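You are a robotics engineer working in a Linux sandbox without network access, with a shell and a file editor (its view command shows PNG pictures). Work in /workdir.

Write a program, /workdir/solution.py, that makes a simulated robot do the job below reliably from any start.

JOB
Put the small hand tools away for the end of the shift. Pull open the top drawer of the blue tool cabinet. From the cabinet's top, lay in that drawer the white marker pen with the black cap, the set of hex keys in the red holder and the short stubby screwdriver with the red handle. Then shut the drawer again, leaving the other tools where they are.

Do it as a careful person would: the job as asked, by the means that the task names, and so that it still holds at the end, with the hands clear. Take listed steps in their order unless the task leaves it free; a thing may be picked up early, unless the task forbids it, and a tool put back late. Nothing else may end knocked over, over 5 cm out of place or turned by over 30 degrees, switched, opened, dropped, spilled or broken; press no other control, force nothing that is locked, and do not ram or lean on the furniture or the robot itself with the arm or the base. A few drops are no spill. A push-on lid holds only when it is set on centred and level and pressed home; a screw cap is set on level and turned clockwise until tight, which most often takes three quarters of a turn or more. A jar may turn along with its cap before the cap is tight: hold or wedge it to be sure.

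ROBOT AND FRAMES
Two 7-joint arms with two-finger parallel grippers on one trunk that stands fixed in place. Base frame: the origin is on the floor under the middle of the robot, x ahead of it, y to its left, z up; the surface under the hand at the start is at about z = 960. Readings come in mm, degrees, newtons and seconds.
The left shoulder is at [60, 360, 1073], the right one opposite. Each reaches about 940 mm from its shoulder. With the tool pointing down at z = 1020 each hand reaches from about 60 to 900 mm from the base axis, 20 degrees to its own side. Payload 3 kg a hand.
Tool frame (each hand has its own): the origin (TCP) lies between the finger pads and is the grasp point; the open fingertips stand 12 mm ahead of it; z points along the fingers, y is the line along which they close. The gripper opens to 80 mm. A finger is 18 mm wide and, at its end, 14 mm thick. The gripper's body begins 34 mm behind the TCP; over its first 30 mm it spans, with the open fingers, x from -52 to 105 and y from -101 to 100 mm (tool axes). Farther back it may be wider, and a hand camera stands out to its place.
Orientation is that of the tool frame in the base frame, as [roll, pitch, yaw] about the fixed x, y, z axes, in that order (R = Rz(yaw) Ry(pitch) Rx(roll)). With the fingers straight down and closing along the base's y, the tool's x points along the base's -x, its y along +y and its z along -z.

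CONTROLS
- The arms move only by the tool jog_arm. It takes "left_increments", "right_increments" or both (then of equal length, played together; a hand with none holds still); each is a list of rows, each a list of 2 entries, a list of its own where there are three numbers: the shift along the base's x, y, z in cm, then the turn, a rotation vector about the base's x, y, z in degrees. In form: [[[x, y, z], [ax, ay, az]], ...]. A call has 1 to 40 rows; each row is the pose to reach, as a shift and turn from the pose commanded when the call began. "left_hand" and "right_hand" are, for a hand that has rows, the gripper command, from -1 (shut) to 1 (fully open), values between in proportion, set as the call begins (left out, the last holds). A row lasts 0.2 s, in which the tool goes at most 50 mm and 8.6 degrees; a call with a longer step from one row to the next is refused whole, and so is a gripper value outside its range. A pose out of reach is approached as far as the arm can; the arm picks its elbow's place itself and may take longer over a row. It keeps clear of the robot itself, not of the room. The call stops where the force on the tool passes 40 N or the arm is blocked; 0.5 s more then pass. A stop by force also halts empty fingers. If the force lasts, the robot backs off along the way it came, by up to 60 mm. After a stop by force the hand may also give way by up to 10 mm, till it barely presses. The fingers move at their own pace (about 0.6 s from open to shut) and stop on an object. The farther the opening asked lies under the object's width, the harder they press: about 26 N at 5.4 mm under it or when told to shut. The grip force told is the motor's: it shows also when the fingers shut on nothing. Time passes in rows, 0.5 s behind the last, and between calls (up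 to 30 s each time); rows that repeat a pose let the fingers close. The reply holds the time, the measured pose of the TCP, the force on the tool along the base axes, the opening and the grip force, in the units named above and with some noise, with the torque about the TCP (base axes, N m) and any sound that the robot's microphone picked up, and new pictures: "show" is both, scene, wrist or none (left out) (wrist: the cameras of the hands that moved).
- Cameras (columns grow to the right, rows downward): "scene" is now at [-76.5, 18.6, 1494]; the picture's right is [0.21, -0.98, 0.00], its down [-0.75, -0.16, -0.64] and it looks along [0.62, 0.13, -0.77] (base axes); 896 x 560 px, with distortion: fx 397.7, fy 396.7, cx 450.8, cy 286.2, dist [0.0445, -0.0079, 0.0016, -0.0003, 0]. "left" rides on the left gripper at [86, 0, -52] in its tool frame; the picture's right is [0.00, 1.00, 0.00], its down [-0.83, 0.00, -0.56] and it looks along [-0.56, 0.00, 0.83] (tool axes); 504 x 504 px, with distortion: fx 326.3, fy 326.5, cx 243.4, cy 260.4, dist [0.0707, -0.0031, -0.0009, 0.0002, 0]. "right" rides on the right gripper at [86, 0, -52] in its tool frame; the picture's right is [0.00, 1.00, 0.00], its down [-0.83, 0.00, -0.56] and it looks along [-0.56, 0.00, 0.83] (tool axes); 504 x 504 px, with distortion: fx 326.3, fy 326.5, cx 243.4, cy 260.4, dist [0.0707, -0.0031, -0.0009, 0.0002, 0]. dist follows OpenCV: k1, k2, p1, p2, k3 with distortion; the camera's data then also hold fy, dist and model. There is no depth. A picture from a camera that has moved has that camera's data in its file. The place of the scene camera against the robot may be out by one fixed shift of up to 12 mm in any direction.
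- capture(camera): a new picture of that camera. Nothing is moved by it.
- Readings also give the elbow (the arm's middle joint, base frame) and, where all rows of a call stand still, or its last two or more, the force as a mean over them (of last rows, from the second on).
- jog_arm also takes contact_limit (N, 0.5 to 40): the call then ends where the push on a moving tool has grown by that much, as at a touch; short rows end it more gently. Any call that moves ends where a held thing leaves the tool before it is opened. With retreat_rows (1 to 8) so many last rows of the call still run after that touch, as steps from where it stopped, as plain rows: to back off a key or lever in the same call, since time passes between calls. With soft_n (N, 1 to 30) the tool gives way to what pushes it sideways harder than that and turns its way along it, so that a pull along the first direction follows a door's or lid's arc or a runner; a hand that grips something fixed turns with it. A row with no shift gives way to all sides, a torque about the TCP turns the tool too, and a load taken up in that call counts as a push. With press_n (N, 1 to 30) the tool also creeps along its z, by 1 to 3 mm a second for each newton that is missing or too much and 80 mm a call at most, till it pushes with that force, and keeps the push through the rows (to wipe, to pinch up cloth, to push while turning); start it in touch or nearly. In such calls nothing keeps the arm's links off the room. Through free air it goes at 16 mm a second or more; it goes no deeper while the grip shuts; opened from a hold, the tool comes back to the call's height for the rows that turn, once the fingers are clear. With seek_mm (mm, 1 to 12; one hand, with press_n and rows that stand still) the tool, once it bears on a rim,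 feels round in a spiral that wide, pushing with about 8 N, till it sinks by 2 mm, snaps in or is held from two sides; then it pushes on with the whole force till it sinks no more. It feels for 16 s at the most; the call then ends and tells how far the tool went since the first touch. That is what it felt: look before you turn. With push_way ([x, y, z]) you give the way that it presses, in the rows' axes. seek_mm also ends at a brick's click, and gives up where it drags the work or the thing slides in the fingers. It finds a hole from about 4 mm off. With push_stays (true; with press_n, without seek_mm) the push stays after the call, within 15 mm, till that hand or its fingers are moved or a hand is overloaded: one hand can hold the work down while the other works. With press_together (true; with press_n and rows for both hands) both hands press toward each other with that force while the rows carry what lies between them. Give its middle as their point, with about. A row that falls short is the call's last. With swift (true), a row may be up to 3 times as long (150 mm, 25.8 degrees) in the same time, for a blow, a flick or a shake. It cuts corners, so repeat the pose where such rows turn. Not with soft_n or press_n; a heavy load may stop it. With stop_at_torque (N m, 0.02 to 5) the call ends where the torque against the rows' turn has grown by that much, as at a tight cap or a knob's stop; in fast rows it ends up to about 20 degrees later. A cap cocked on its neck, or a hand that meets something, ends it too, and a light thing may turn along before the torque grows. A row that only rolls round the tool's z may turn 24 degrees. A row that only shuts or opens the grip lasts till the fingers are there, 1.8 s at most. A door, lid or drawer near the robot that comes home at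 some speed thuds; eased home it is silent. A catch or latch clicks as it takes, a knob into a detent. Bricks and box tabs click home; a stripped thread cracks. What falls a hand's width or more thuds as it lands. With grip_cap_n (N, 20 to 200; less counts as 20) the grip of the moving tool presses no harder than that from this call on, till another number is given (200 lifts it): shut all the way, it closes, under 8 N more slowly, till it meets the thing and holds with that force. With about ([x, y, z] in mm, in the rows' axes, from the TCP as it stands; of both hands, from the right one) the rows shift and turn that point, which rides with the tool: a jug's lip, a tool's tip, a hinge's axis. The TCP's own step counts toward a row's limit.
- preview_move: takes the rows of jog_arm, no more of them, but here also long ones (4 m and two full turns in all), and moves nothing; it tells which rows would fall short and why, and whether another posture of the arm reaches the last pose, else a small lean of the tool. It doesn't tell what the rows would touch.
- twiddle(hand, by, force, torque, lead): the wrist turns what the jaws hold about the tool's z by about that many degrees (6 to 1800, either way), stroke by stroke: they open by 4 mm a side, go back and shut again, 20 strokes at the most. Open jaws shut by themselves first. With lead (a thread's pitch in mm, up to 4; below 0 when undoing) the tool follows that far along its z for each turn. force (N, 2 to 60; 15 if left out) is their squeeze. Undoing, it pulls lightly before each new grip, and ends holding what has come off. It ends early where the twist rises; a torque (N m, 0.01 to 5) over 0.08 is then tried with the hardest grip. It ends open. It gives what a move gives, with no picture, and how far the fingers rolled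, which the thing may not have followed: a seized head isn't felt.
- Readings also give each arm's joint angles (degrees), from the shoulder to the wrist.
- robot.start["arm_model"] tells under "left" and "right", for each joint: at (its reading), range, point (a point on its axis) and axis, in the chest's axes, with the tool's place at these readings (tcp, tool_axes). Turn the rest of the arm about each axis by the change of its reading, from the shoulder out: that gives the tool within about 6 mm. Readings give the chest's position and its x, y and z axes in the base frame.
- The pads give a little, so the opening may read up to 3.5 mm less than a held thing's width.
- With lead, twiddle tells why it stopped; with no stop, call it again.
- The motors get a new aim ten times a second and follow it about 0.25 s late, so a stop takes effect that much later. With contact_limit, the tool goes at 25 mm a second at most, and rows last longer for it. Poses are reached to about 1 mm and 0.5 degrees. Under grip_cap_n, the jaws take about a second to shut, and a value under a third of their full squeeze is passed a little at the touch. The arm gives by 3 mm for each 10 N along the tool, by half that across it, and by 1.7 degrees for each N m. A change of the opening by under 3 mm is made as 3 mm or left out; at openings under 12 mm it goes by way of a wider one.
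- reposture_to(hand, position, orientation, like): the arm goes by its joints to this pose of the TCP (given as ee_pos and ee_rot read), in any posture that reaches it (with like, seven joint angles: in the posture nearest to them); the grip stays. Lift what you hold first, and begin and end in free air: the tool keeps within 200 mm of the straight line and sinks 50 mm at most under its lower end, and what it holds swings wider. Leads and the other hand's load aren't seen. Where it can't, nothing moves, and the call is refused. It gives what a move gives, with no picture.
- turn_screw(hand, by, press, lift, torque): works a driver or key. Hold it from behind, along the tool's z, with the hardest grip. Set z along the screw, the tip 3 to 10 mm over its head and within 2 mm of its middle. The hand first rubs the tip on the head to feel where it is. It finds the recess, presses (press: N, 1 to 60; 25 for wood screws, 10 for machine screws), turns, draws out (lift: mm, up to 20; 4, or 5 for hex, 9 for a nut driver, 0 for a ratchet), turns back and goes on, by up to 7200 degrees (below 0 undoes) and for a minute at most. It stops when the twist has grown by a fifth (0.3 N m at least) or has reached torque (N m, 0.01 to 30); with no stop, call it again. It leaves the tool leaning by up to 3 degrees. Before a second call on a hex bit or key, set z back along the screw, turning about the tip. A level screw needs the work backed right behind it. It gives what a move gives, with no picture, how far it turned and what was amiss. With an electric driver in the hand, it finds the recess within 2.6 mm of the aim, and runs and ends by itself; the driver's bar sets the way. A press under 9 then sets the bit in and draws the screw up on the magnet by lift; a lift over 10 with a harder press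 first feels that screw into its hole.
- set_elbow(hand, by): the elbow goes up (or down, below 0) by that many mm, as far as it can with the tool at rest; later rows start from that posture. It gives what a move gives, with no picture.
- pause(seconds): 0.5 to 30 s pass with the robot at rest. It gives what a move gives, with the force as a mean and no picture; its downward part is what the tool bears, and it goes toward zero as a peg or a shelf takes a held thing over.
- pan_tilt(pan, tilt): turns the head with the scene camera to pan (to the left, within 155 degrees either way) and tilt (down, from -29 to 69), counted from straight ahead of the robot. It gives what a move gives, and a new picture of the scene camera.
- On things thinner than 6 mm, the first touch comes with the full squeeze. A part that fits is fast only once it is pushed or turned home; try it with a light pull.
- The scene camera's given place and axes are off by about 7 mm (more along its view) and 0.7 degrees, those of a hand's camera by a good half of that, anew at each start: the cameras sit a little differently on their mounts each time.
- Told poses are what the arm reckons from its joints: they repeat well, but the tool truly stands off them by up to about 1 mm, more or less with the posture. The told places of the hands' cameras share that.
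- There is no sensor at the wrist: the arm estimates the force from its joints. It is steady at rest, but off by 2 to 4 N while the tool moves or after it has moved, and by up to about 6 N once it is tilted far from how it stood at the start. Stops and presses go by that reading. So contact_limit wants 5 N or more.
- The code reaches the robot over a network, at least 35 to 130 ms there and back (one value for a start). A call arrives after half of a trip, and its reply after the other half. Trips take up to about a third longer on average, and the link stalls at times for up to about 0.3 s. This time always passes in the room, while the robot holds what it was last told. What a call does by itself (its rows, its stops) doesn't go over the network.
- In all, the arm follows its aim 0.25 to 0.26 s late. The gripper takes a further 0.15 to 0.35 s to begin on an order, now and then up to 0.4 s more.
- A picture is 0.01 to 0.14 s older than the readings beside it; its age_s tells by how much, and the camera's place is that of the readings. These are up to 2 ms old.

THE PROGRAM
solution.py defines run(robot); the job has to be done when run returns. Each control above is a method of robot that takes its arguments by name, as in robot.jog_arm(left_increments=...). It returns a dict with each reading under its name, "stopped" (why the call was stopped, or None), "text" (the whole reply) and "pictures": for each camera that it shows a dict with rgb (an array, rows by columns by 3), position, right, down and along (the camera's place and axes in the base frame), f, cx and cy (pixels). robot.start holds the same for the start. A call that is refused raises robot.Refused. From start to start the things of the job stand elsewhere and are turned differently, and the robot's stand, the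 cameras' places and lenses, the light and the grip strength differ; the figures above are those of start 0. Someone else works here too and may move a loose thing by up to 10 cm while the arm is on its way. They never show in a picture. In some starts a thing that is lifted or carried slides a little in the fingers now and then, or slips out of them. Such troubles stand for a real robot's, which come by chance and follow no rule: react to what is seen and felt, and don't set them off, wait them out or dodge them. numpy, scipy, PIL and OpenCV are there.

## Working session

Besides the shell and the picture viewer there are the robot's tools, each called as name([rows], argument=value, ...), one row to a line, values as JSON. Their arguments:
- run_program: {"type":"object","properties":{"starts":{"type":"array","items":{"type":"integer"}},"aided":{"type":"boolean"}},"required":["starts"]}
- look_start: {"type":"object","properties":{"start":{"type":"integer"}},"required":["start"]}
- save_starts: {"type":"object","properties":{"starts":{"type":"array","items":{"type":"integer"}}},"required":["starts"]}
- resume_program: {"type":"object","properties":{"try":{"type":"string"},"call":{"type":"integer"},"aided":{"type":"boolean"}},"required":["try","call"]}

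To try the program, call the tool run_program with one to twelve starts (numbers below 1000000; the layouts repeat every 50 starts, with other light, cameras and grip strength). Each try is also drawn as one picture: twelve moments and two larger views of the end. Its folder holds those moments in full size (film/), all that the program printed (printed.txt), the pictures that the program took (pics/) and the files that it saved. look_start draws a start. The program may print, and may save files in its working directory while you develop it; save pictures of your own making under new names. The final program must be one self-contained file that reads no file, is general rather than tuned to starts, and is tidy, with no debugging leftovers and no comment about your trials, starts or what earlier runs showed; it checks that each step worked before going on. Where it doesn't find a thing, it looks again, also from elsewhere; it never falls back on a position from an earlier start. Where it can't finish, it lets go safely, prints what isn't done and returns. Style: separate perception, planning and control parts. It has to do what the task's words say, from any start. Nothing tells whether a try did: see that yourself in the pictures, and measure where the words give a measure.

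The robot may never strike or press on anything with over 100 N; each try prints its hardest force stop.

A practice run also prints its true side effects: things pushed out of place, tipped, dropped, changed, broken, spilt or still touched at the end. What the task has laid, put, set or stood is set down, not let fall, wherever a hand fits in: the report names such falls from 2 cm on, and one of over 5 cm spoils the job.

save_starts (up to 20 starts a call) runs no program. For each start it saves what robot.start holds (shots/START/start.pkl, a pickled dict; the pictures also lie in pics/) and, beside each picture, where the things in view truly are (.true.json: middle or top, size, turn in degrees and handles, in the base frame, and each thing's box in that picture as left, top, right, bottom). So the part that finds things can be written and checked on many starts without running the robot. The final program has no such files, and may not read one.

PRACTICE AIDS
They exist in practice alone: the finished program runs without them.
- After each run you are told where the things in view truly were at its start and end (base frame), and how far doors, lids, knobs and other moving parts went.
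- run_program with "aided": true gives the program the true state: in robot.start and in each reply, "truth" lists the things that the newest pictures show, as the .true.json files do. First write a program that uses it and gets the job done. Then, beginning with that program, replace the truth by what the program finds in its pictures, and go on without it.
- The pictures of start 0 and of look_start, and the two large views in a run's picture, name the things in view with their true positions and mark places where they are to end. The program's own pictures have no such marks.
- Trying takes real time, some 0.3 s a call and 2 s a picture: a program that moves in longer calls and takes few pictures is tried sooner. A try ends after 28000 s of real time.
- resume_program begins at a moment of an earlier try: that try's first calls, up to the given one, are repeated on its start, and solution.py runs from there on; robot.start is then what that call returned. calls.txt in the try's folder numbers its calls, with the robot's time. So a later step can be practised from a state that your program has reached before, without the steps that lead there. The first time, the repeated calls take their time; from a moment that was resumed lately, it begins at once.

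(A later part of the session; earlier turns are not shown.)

View /workdir/v/a.png

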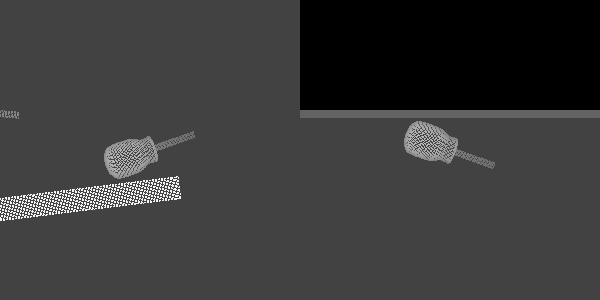

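run_program(starts=[50,51,53,54,55,58,59,61,62,63,64,65], aided=true)

```text
start 50: the program ran to its end; ended at 217 s after 94 calls; force stops 0; side effects: none; picture: runs/026_start50/film.png
truly, at the start (base frame, mm): top tool cabinet drawer middle [571.0, 0.0, 872.0], slid to 0.0 (shut 0.0, open 375.0); marker pen middle [495.0, -148.0, 969.0], turned 73.0 degrees; hex key set middle [769.0, -87.0, 974.0], turned -72.0 degrees; stubby screwdriver middle [635.0, -200.0, 976.0], turned -95.0 degrees; spirit level middle [646.0, 99.0, 986.0], turned -83.0 degrees; wire brush middle [488.0, 76.0, 980.0], turned -82.0 degrees; hex key middle [509.0, 298.0, 962.0], turned 7.0 degrees; flat screwdriver middle [755.0, 143.0, 975.0], turned -95.0 degrees
truly, at the end (base frame, mm): top tool cabinet drawer middle [571.0, 0.0, 872.0], slid to -0.0 (shut 0.0, open 375.0); marker pen middle [574.0, -2.0, 861.0], turned -1.0 degrees; hex key set middle [583.0, -102.0, 866.0], turned 0.0 degrees; stubby screwdriver middle [561.0, 103.0, 869.0], turned 179.0 degrees; hex key middle [509.0, 298.0, 962.0], turned 7.0 degrees
truly, parts that move: top tool cabinet drawer slides from 0 (shut) to 375 (open) mm: 0 at the start, 0 to 248.6 on the way, -0 at the end; second tool cabinet drawer slides from 0 (shut) to 375 (open) mm: 0 at the start, 0 to 0 on the way, 0 at the end; third tool cabinet drawer slides from 0 (shut) to 375 (open) mm: 0 at the start, 0 to 0 on the way, 0 at the end; fourth tool cabinet drawer slides from 0 (shut) to 375 (open) mm: 0 at the start, 0 to 0 on the way, 0 at the end
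The three tools are in the shut drawer.

start 51: the program ran to its end; ended at 269 s after 119 calls; force stops 0; side effects: none; picture: runs/026_start51/film.png
truly, at the start (base frame, mm): top tool cabinet drawer middle [571.0, 50.0, 872.0], slid to 0.0 (shut 0.0, open 375.0); marker pen middle [588.0, 18.0, 969.0], turned -94.0 degrees; hex key set middle [659.0, -202.0, 974.0], turned 66.0 degrees; stubby screwdriver middle [787.0, -4.0, 976.0], turned 1.0 degrees; wire brush middle [488.0, 126.0, 980.0], turned -82.0 degrees; spirit level middle [688.0, 115.0, 986.0], turned -83.0 degrees; hex key middle [509.0, 348.0, 962.0], turned 7.0 degrees; flat screwdriver middle [797.0, 159.0, 975.0], turned -95.0 degrees
truly, at the end (base frame, mm): top tool cabinet drawer middle [571.0, 50.0, 872.0], slid to -0.0 (shut 0.0, open 375.0); marker pen middle [550.0, 46.0, 861.0], turned -1.0 degrees; hex key set middle [591.0, -53.0, 866.0], turned 0.0 degrees; stubby screwdriver middle [622.0, 121.0, 869.0], turned -6.0 degrees; hex key middle [509.0, 348.0, 962.0], turned 7.0 degrees
truly, parts that move: top tool cabinet drawer slides from 0 (shut) to 375 (open) mm: 0 at the start, 0 to 246.5 on the way, -0 at the end; second tool cabinet drawer slides from 0 (shut) to 375 (open) mm: 0 at the start, 0 to 0 on the way, 0 at the end; third tool cabinet drawer slides from 0 (shut) to 375 (open) mm: 0 at the start, 0 to 0 on the way, 0 at the end; fourth tool cabinet drawer slides from 0 (shut) to 375 (open) mm: 0 at the start, 0 to 0 on the way, 0 at the end
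The three tools are in the shut drawer.

start 53: the program ran to its end; ended at 266 s after 115 calls; force stops 0; side effects: none; picture: runs/026_start53/film.png
truly, at the start (base frame, mm): top tool cabinet drawer middle [571.0, 50.0, 872.0], slid to 0.0 (shut 0.0, open 375.0); marker pen middle [525.0, -191.0, 969.0], turned -39.0 degrees; hex key set middle [670.0, -176.0, 974.0], turned 86.0 degrees; stubby screwdriver middle [853.0, -249.0, 976.0], turned -38.0 degrees; wire brush middle [488.0, 126.0, 980.0], turned -83.0 degrees; hex key middle [509.0, 348.0, 962.0], turned 7.0 degrees; spirit level middle [688.0, 118.0, 986.0], turned -83.0 degrees; flat screwdriver middle [797.0, 162.0, 975.0], turned -95.0 degrees
truly, at the end (base frame, mm): top tool cabinet drawer middle [571.0, 50.0, 872.0], slid to -0.0 (shut 0.0, open 375.0); marker pen middle [581.0, 50.0, 861.0], turned 0.0 degrees; hex key set middle [594.0, -49.0, 866.0], turned -1.0 degrees; stubby screwdriver middle [512.0, 239.0, 862.0], turned 153.0 degrees; hex key middle [509.0, 348.0, 962.0], turned 7.0 degrees
truly, parts that move: top tool cabinet drawer slides from 0 (shut) to 375 (open) mm: 0 at the start, 0 to 247.2 on the way, -0 at the end; second tool cabinet drawer slides from 0 (shut) to 375 (open) mm: 0 at the start, 0 to 0 on the way, 0 at the end; third tool cabinet drawer slides from 0 (shut) to 375 (open) mm: 0 at the start, 0 to 0 on the way, 0 at the end; fourth tool cabinet drawer slides from 0 (shut) to 375 (open) mm: 0 at the start, 0 to 0 on the way, 0 at the end
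The three tools are in the shut drawer.

start 54: the program ran to its end; ended at 226 s after 95 calls; force stops 0; side effects: none; picture: runs/026_start54/film.png
truly, at the start (base frame, mm): top tool cabinet drawer middle [571.0, 0.0, 872.0], slid to 0.0 (shut 0.0, open 375.0); marker pen middle [526.0, -135.0, 969.0], turned -121.0 degrees; hex key set middle [637.0, -194.0, 974.0], turned 136.0 degrees; stubby screwdriver middle [818.0, -229.0, 976.0], turned -52.0 degrees; spirit level middle [653.0, 99.0, 986.0], turned -83.0 degrees; hex key middle [509.0, 298.0, 962.0], turned 7.0 degrees; wire brush middle [488.0, 76.0, 980.0], turned -82.0 degrees; flat screwdriver middle [762.0, 143.0, 975.0], turned -95.0 degrees
truly, at the end (base frame, mm): top tool cabinet drawer middle [571.0, 0.0, 872.0], slid to -0.0 (shut 0.0, open 375.0); marker pen middle [570.0, 2.0, 861.0], turned -180.0 degrees; hex key set middle [555.0, 104.0, 866.0], turned -180.0 degrees; stubby screwdriver middle [567.0, -104.0, 869.0], turned -179.0 degrees; hex key middle [509.0, 298.0, 962.0], turned 7.0 degrees
truly, parts that move: top tool cabinet drawer slides from 0 (shut) to 375 (open) mm: 0 at the start, 0 to 247.7 on the way, -0 at the end; second tool cabinet drawer slides from 0 (shut) to 375 (open) mm: 0 at the start, 0 to 0 on the way, 0 at the end; third tool cabinet drawer slides from 0 (shut) to 375 (open) mm: 0 at the start, 0 to 0 on the way, 0 at the end; fourth tool cabinet drawer slides from 0 (shut) to 375 (open) mm: 0 at the start, 0 to 0 on the way, 0 at the end
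The three tools are in the shut drawer.

start 55: the program ran to its end; ended at 221 s after 97 calls; force stops 0; side effects: none; picture: runs/026_start55/film.png
truly, at the start (base frame, mm): top tool cabinet drawer middle [521.0, 50.0, 872.0], slid to 0.0 (shut 0.0, open 375.0); marker pen middle [512.0, -192.0, 969.0], turned 66.0 degrees; hex key set middle [732.0, -178.0, 974.0], turned 77.0 degrees; stubby screwdriver middle [652.0, -211.0, 976.0], turned -98.0 degrees; flat screwdriver middle [689.0, 193.0, 975.0], turned -95.0 degrees; spirit level middle [579.0, 149.0, 986.0], turned -83.0 degrees; hex key middle [459.0, 348.0, 962.0], turned 7.0 degrees; wire brush middle [438.0, 126.0, 980.0], turned -82.0 degrees
truly, at the end (base frame, mm): top tool cabinet drawer middle [521.0, 50.0, 872.0], slid to -0.0 (shut 0.0, open 375.0); marker pen middle [498.0, 49.0, 861.0], turned -1.0 degrees; hex key set middle [498.0, 135.0, 866.0], turned 0.0 degrees; stubby screwdriver middle [480.0, -17.0, 869.0], turned 180.0 degrees; hex key middle [459.0, 348.0, 962.0], turned 7.0 degrees
truly, parts that move: top tool cabinet drawer slides from 0 (shut) to 375 (open) mm: 0 at the start, 0 to 201.4 on the way, -0 at the end; second tool cabinet drawer slides from 0 (shut) to 375 (open) mm: 0 at the start, 0 to 0 on the way, 0 at the end; third tool cabinet drawer slides from 0 (shut) to 375 (open) mm: 0 at the start, 0 to 0 on the way, 0 at the end; fourth tool cabinet drawer slides from 0 (shut) to 375 (open) mm: 0 at the start, 0 to 0 on the way, 0 at the end
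The three tools are in the shut drawer.

start 58: the program ran to its end; ended at 263 s after 118 calls; force stops 0; side effects: none; picture: runs/026_start58/film.png
truly, at the start (base frame, mm): top tool cabinet drawer middle [521.0, 50.0, 872.0], slid to 0.0 (shut 0.0, open 375.0); marker pen middle [484.0, -132.0, 969.0], turned 45.0 degrees; hex key set middle [605.0, -155.0, 974.0], turned 111.0 degrees; stubby screwdriver middle [738.0, 9.0, 976.0], turned -81.0 degrees; spirit level middle [605.0, 149.0, 986.0], turned -83.0 degrees; flat screwdriver middle [714.0, 193.0, 975.0], turned -95.0 degrees; hex key middle [459.0, 348.0, 962.0], turned 7.0 degrees; wire brush middle [438.0, 126.0, 980.0], turned -83.0 degrees
truly, at the end (base frame, mm): top tool cabinet drawer middle [521.0, 50.0, 872.0], slid to -0.0 (shut 0.0, open 375.0); stubby screwdriver middle [489.0, 142.0, 868.0], turned -12.0 degrees; hex key middle [459.0, 348.0, 962.0], turned 7.0 degrees
truly, parts that move: top tool cabinet drawer slides from 0 (shut) to 375 (open) mm: 0 at the start, 0 to 198.5 on the way, -0 at the end; second tool cabinet drawer slides from 0 (shut) to 375 (open) mm: 0 at the start, 0 to 0 on the way, 0 at the end; third tool cabinet drawer slides from 0 (shut) to 375 (open) mm: 0 at the start, 0 to 0 on the way, 0 at the end; fourth tool cabinet drawer slides from 0 (shut) to 375 (open) mm: 0 at the start, 0 to 0 on the way, 0 at the end
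The three tools are in the shut drawer.

start 59: the program ran to its end; ended at 247 s after 100 calls; force stops 0; side effects: none; picture: runs/026_start59/film.png
truly, at the start (base frame, mm): top tool cabinet drawer middle [571.0, 100.0, 872.0], slid to 0.0 (shut 0.0, open 375.0); marker pen middle [526.0, -78.0, 969.0], turned -96.0 degrees; hex key set middle [763.0, 84.0, 974.0], turned 161.0 degrees; stubby screwdriver middle [830.0, -136.0, 976.0], turned -128.0 degrees; spirit level middle [642.0, 199.0, 986.0], turned -83.0 degrees; flat screwdriver middle [751.0, 243.0, 975.0], turned -95.0 degrees; hex key middle [509.0, 398.0, 962.0], turned 7.0 degrees; wire brush middle [488.0, 176.0, 980.0], turned -83.0 degrees
truly, at the end (base frame, mm): top tool cabinet drawer middle [571.0, 100.0, 872.0], slid to -0.0 (shut 0.0, open 375.0); marker pen middle [575.0, 101.0, 861.0], turned -180.0 degrees; hex key set middle [557.0, -5.0, 866.0], turned 0.0 degrees; stubby screwdriver middle [583.0, 197.0, 869.0], turned -177.0 degrees; hex key middle [509.0, 398.0, 962.0], turned 7.0 degrees
truly, parts that move: top tool cabinet drawer slides from 0 (shut) to 375 (open) mm: 0 at the start, 0 to 246.9 on the way, -0 at the end; second tool cabinet drawer slides from 0 (shut) to 375 (open) mm: 0 at the start, 0 to 0 on the way, 0 at the end; third tool cabinet drawer slides from 0 (shut) to 375 (open) mm: 0 at the start, 0 to 0 on the way, 0 at the end; fourth tool cabinet drawer slides from 0 (shut) to 375 (open) mm: 0 at the start, 0 to 0 on the way, 0 at the end
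The three tools are in the shut drawer.

start 61: the program ran to its end; ended at 213 s after 94 calls; force stops 0; side effects: none; picture: runs/026_start61/film.png
truly, at the start (base frame, mm): top tool cabinet drawer middle [521.0, 50.0, 872.0], slid to 0.0 (shut 0.0, open 375.0); marker pen middle [475.0, -177.0, 969.0], turned 34.0 degrees; hex key set middle [691.0, -154.0, 974.0], turned -166.0 degrees; stubby screwdriver middle [697.0, -6.0, 976.0], turned 52.0 degrees; flat screwdriver middle [689.0, 193.0, 975.0], turned -95.0 degrees; spirit level middle [579.0, 149.0, 986.0], turned -83.0 degrees; wire brush middle [438.0, 126.0, 980.0], turned -82.0 degrees; hex key middle [459.0, 348.0, 962.0], turned 7.0 degrees
truly, at the end (base frame, mm): top tool cabinet drawer middle [521.0, 50.0, 872.0], slid to -0.0 (shut 0.0, open 375.0); marker pen middle [495.0, 48.0, 861.0], turned -1.0 degrees; hex key set middle [495.0, 137.0, 866.0], turned -180.0 degrees; stubby screwdriver middle [521.0, -34.0, 869.0], turned -1.0 degrees; hex key middle [459.0, 348.0, 962.0], turned 7.0 degrees
truly, parts that move: top tool cabinet drawer slides from 0 (shut) to 375 (open) mm: 0 at the start, 0 to 197.2 on the way, -0 at the end; second tool cabinet drawer slides from 0 (shut) to 375 (open) mm: 0 at the start, 0 to 0 on the way, 0 at the end; third tool cabinet drawer slides from 0 (shut) to 375 (open) mm: 0 at the start, 0 to 0 on the way, 0 at the end; fourth tool cabinet drawer slides from 0 (shut) to 375 (open) mm: 0 at the start, 0 to 0 on the way, 0 at the end
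The three tools are in the shut drawer.

start 62: the program ran to its end; ended at 281 s after 122 calls; force stops 0; side effects: none; picture: runs/026_start62/film.png
truly, at the start (base frame, mm): top tool cabinet drawer middle [521.0, 100.0, 872.0], slid to 0.0 (shut 0.0, open 375.0); marker pen middle [421.0, -93.0, 969.0], turned 92.0 degrees; hex key set middle [774.0, -144.0, 974.0], turned -21.0 degrees; stubby screwdriver middle [688.0, 65.0, 976.0], turned -105.0 degrees; spirit level middle [570.0, 199.0, 986.0], turned -83.0 degrees; hex key middle [459.0, 398.0, 962.0], turned 7.0 degrees; wire brush middle [438.0, 176.0, 980.0], turned -83.0 degrees; flat screwdriver middle [679.0, 243.0, 975.0], turned -95.0 degrees
truly, at the end (base frame, mm): top tool cabinet drawer middle [521.0, 100.0, 872.0], slid to -0.0 (shut 0.0, open 375.0); marker pen middle [499.0, 103.0, 861.0], turned -1.0 degrees; hex key set middle [501.0, 20.0, 866.0], turned 0.0 degrees; stubby screwdriver middle [465.0, -50.0, 869.0], turned 180.0 degrees; hex key middle [459.0, 398.0, 962.0], turned 7.0 degrees
truly, parts that move: top tool cabinet drawer slides from 0 (shut) to 375 (open) mm: 0 at the start, 0 to 197.7 on the way, -0 at the end; second tool cabinet drawer slides from 0 (shut) to 375 (open) mm: 0 at the start, 0 to 0 on the way, 0 at the end; third tool cabinet drawer slides from 0 (shut) to 375 (open) mm: 0 at the start, 0 to 0 on the way, 0 at the end; fourth tool cabinet drawer slides from 0 (shut) to 375 (open) mm: 0 at the start, 0 to 0 on the way, 0 at the end
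The three tools are in the shut drawer.

start 63: the program ran to its end; ended at 227 s after 96 calls; force stops 0; side effects: none; picture: runs/026_start63/film.png
truly, at the start (base frame, mm): top tool cabinet drawer middle [521.0, 100.0, 872.0], slid to 0.0 (shut 0.0, open 375.0); marker pen middle [508.0, -100.0, 969.0], turned 158.0 degrees; hex key set middle [654.0, -163.0, 974.0], turned 122.0 degrees; stubby screwdriver middle [797.0, -110.0, 976.0], turned 31.0 degrees; spirit level middle [638.0, 167.0, 986.0], turned -83.0 degrees; hex key middle [459.0, 398.0, 962.0], turned 7.0 degrees; wire brush middle [438.0, 176.0, 980.0], turned -83.0 degrees; flat screwdriver middle [747.0, 211.0, 975.0], turned -95.0 degrees; second tool cabinet drawer middle [521.0, 100.0, 779.0], slid to 0.0 (shut 0.0, open 375.0)
truly, at the end (base frame, mm): top tool cabinet drawer middle [521.0, 100.0, 872.0], slid to -0.0 (shut 0.0, open 375.0); marker pen middle [500.0, 101.0, 861.0], turned -180.0 degrees; hex key set middle [498.0, 15.0, 866.0], turned 180.0 degrees; stubby screwdriver middle [514.0, 184.0, 869.0], turned -4.0 degrees; hex key middle [459.0, 398.0, 962.0], turned 7.0 degrees
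truly, parts that move: top tool cabinet drawer slides from 0 (shut) to 375 (open) mm: 0 at the start, 0 to 199.6 on the way, -0 at the end; second tool cabinet drawer slides from 0 (shut) to 375 (open) mm: 0 at the start, 0 to 0 on the way, 0 at the end; third tool cabinet drawer slides from 0 (shut) to 375 (open) mm: 0 at the start, 0 to 0 on the way, 0 at the end; fourth tool cabinet drawer slides from 0 (shut) to 375 (open) mm: 0 at the start, 0 to 0 on the way, 0 at the end
The three tools are in the shut drawer.

start 64: the program ran to its end; ended at 269 s after 112 calls; force stops 0; side effects: none; picture: runs/026_start64/film.png
truly, at the start (base frame, mm): top tool cabinet drawer middle [571.0, 50.0, 872.0], slid to 0.0 (shut 0.0, open 375.0); marker pen middle [545.0, -190.0, 969.0], turned 179.0 degrees; hex key set middle [750.0, -211.0, 974.0], turned -127.0 degrees; stubby screwdriver middle [848.0, -9.0, 976.0], turned -59.0 degrees; hex key middle [509.0, 348.0, 962.0], turned 7.0 degrees; spirit level middle [655.0, 149.0, 986.0], turned -83.0 degrees; wire brush middle [488.0, 126.0, 980.0], turned -83.0 degrees; flat screwdriver middle [764.0, 193.0, 975.0], turned -95.0 degrees
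truly, at the end (base frame, mm): top tool cabinet drawer middle [571.0, 50.0, 872.0], slid to -0.0 (shut 0.0, open 375.0); marker pen middle [572.0, 49.0, 861.0], turned 180.0 degrees; hex key set middle [591.0, -52.0, 866.0], turned 180.0 degrees; stubby screwdriver middle [522.0, 126.0, 868.0], turned 179.0 degrees; hex key middle [509.0, 348.0, 962.0], turned 7.0 degrees
truly, parts that move: top tool cabinet drawer slides from 0 (shut) to 375 (open) mm: 0 at the start, 0 to 248.4 on the way, -0 at the end; second tool cabinet drawer slides from 0 (shut) to 375 (open) mm: 0 at the start, 0 to 0 on the way, 0 at the end; third tool cabinet drawer slides from 0 (shut) to 375 (open) mm: 0 at the start, 0 to 0 on the way, 0 at the end; fourth tool cabinet drawer slides from 0 (shut) to 375 (open) mm: 0 at the start, 0 to 0 on the way, 0 at the end
The three tools are in the shut drawer.

start 65: the program ran to its end; ended at 276 s after 107 calls; force stops 0; side effects: none; picture: runs/026_start65/film.png
truly, at the start (base frame, mm): top tool cabinet drawer middle [571.0, 50.0, 872.0], slid to 0.0 (shut 0.0, open 375.0); marker pen middle [550.0, -22.0, 969.0], turned -95.0 degrees; hex key set middle [745.0, -92.0, 974.0], turned -1.0 degrees; stubby screwdriver middle [770.0, 14.0, 976.0], turned 2.0 degrees; wire brush middle [488.0, 126.0, 980.0], turned -83.0 degrees; spirit level middle [629.0, 149.0, 986.0], turned -83.0 degrees; hex key middle [509.0, 348.0, 962.0], turned 7.0 degrees; flat screwdriver middle [738.0, 193.0, 975.0], turned -95.0 degrees; second tool cabinet drawer middle [571.0, 50.0, 779.0], slid to 0.0 (shut 0.0, open 375.0)
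truly, at the end (base frame, mm): top tool cabinet drawer middle [571.0, 50.0, 872.0], slid to -0.0 (shut 0.0, open 375.0); marker pen middle [574.0, 17.0, 861.0], turned -1.0 degrees; hex key set middle [561.0, 121.0, 866.0], turned 180.0 degrees; stubby screwdriver middle [552.0, -84.0, 869.0], turned -180.0 degrees; hex key middle [509.0, 348.0, 962.0], turned 7.0 degrees
truly, parts that move: top tool cabinet drawer slides from 0 (shut) to 375 (open) mm: 0 at the start, 0 to 248.7 on the way, -0 at the end; second tool cabinet drawer slides from 0 (shut) to 375 (open) mm: 0 at the start, 0 to 0 on the way, 0 at the end; third tool cabinet drawer slides from 0 (shut) to 375 (open) mm: 0 at the start, 0 to 0 on the way, 0 at the end; fourth tool cabinet drawer slides from 0 (shut) to 375 (open) mm: 0 at the start, 0 to 0 on the way, 0 at the end
The three tools are in the shut drawer.
```

```bash
cd /workdir && python sm.py 26
```

```text
026_start50 
  MARK [r c1.1 p14 gap10] BOT3 m0.71 e[-2,0] low0.0 
  HEX [r c3.5 p21] BOT6 m0.97 e[0,1] low-0.0 
  STUB [r c1.9 p0] BOT9 m0.83 e[0,0] low0.1 
026_start51 
  MARK str [l c3.5 p14] BOT3 m0.63 e[0,0] SLIP[350.2,51.0,1011.0] low141.4 
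  HEX str [r c1.5 p14] BOT8 m0.72 e[1,1] low0.3 
  STUB [r c2.5 p-14] BOT11 m0.44 e[-3,2] SLIP[757.9,-5.8,1051.6] [l c2.6 p-14] BOT14 m0.66 e[0,2] low2.9 str 
026_start53 
  MARK [r c1.1 p14] BOT3 m0.54 e[1,2] low-0.0 
  HEX [r c1.4 p14] BOT6 m0.85 e[0,0] SLIP[581.9,-108.8,1054.9] str RESURVEY [r c1.3 p14] BOT11 m0.77 e[1,0] low0.6 str 
  STUB [r c1.8 p14 gap10] BOT14 m0.82 e[-1,0] SLIP[329.5,157.4,959.5] low89.0 str 
026_start54 
  MARK [r c1.1 p14] BOT3 m0.65 e[-1,-1] low-0.6 
  HEX [r c1.7 p14 r4] BOT6 m0.71 e[-1,1] low0.6 
  STUB [r c1.7 p14] BOT9 m0.66 e[-1,-1] low0.2 
026_start55 
  MARK [r c1.1 p14] BOT3 m0.63 e[-2,1] low0.0 
  HEX [r c3.2 p7 r-8] BOT7 m0.64 e[0,0] low1.8 
  STUB [r c1.4 p14] BOT10 m0.67 e[0,-1] low-0.1 str 
026_start58 
  MARK [r c0.9 p14] BOT5 m0.66 e[-1,0] low0.1 
  HEX [r c1.3 p14] BOT8 m0.73 e[1,0] low0.3 
  STUB [l c2.2 p0] BOT11 m0.86 e[-1,0] SLIP[732.9,34.8,1048.0] [r c5.0 p14 k12] BOT14 m0.82 e[2,0] low0.1 str 
026_start59 
  MARK [r c1.2 p14] BOT3 m0.65 e[0,-1] low0.0 
  HEX str [l c2.0 p14] BOT6 m0.83 e[-1,1] low0.7 
  STUB str [r c3.6 p-21 gap10] BOT9 m0.55 e[0,1] low0.1 str 
026_start61 
  MARK [r c0.9 p14] BOT3 m0.69 e[-1,2] low-0.2 
  HEX [r c1.3 p14] BOT6 m0.62 e[1,1] low0.2 
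  STUB [r c2.3 p7 r6 gap10] BOT9 m0.85 e[0,0] low0.6 
026_start62 
  MARK [r c1.6 p14 push[20, 1, 0]] BOT3 GONE m-0.20 e[-95,25] [r c1.1 p14] BOT6 m0.69 e[2,-1] low1.0 
  HEX [r c1.7 p14] BOT9 m0.71 e[1,0] SLIP[772.4,-142.5,1042.8] [r c2.0 p0] BOT12 m0.76 e[-1,2] low0.8 
  STUB str [l c1.9 p14] BOT15 m0.77 e[-1,0] low-0.3 str 
026_start63 
  MARK [r c1.1 p14] BOT3 m0.64 e[-1,0] low0.4 
  HEX [r c1.4 p14] BOT6 m0.73 e[0,0] low0.0 str 
  STUB [r c2.2 p-7] BOT9 m0.91 e[-1,-1] low2.1 str 
026_start64 
  MARK [r c1.1 p14] BOT3 m0.59 e[0,-1] low0.8 
  HEX [r c1.4 p14] BOT8 m0.47 e[1,1] low0.2 
  STUB str [l c5.5 p-21 r6] BOT11 m0.87 e[1,-1] low0.7 str str str str 
026_start65 
  MARK str [l c5.1 p14 r4 k-12] BOT3 m0.78 e[2,0] low-0.3 
  HEX str [r c1.7 p14] BOT6 m0.57 e[0,0] low0.1 
  STUB str [l c1.8 p14] BOT9 m0.95 e[0,0] low-0.1 str str str 
```

```bash
cd /workdir && ls && wc -l src/*.py && cat build.sh
```

```text
__pycache__
build.sh
camu.py
ds.py
e1.py
e2.py
e3.py
e4.py
ed.py
kin.py
lg.sh
lib_motion.py
mc.py
mont.py
pics
rp.py
runs
sh1.py
shots
sm.py
sm.sh
solution.py
src
start0
t1.py
t10.py
t11.py
t12.py
t13.py
t2.py
t3.py
t4.py
t5.py
t6.py
t7.py
t8.py
t9.py
tab.py
td.py
tg.py
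tp.py
tv.py
u1.py
u10.py
u11.py
u2.py
u3.py
u4.py
u5.py
u6.py
u7.py
u8.py
u9.py
v
zoom.py
   91 src/dev.py
  275 src/p0.py
  440 src/p1.py
  309 src/p2.py
  166 src/p3.py
  385 src/p4.py
 1666 total
cd /workdir; cat src/p0.py src/p1.py src/p2.py src/p3.py src/p4.py > solution.py
[ "$1" = final ] || cat src/dev.py >> solution.py
python -m py_compile solution.py
```

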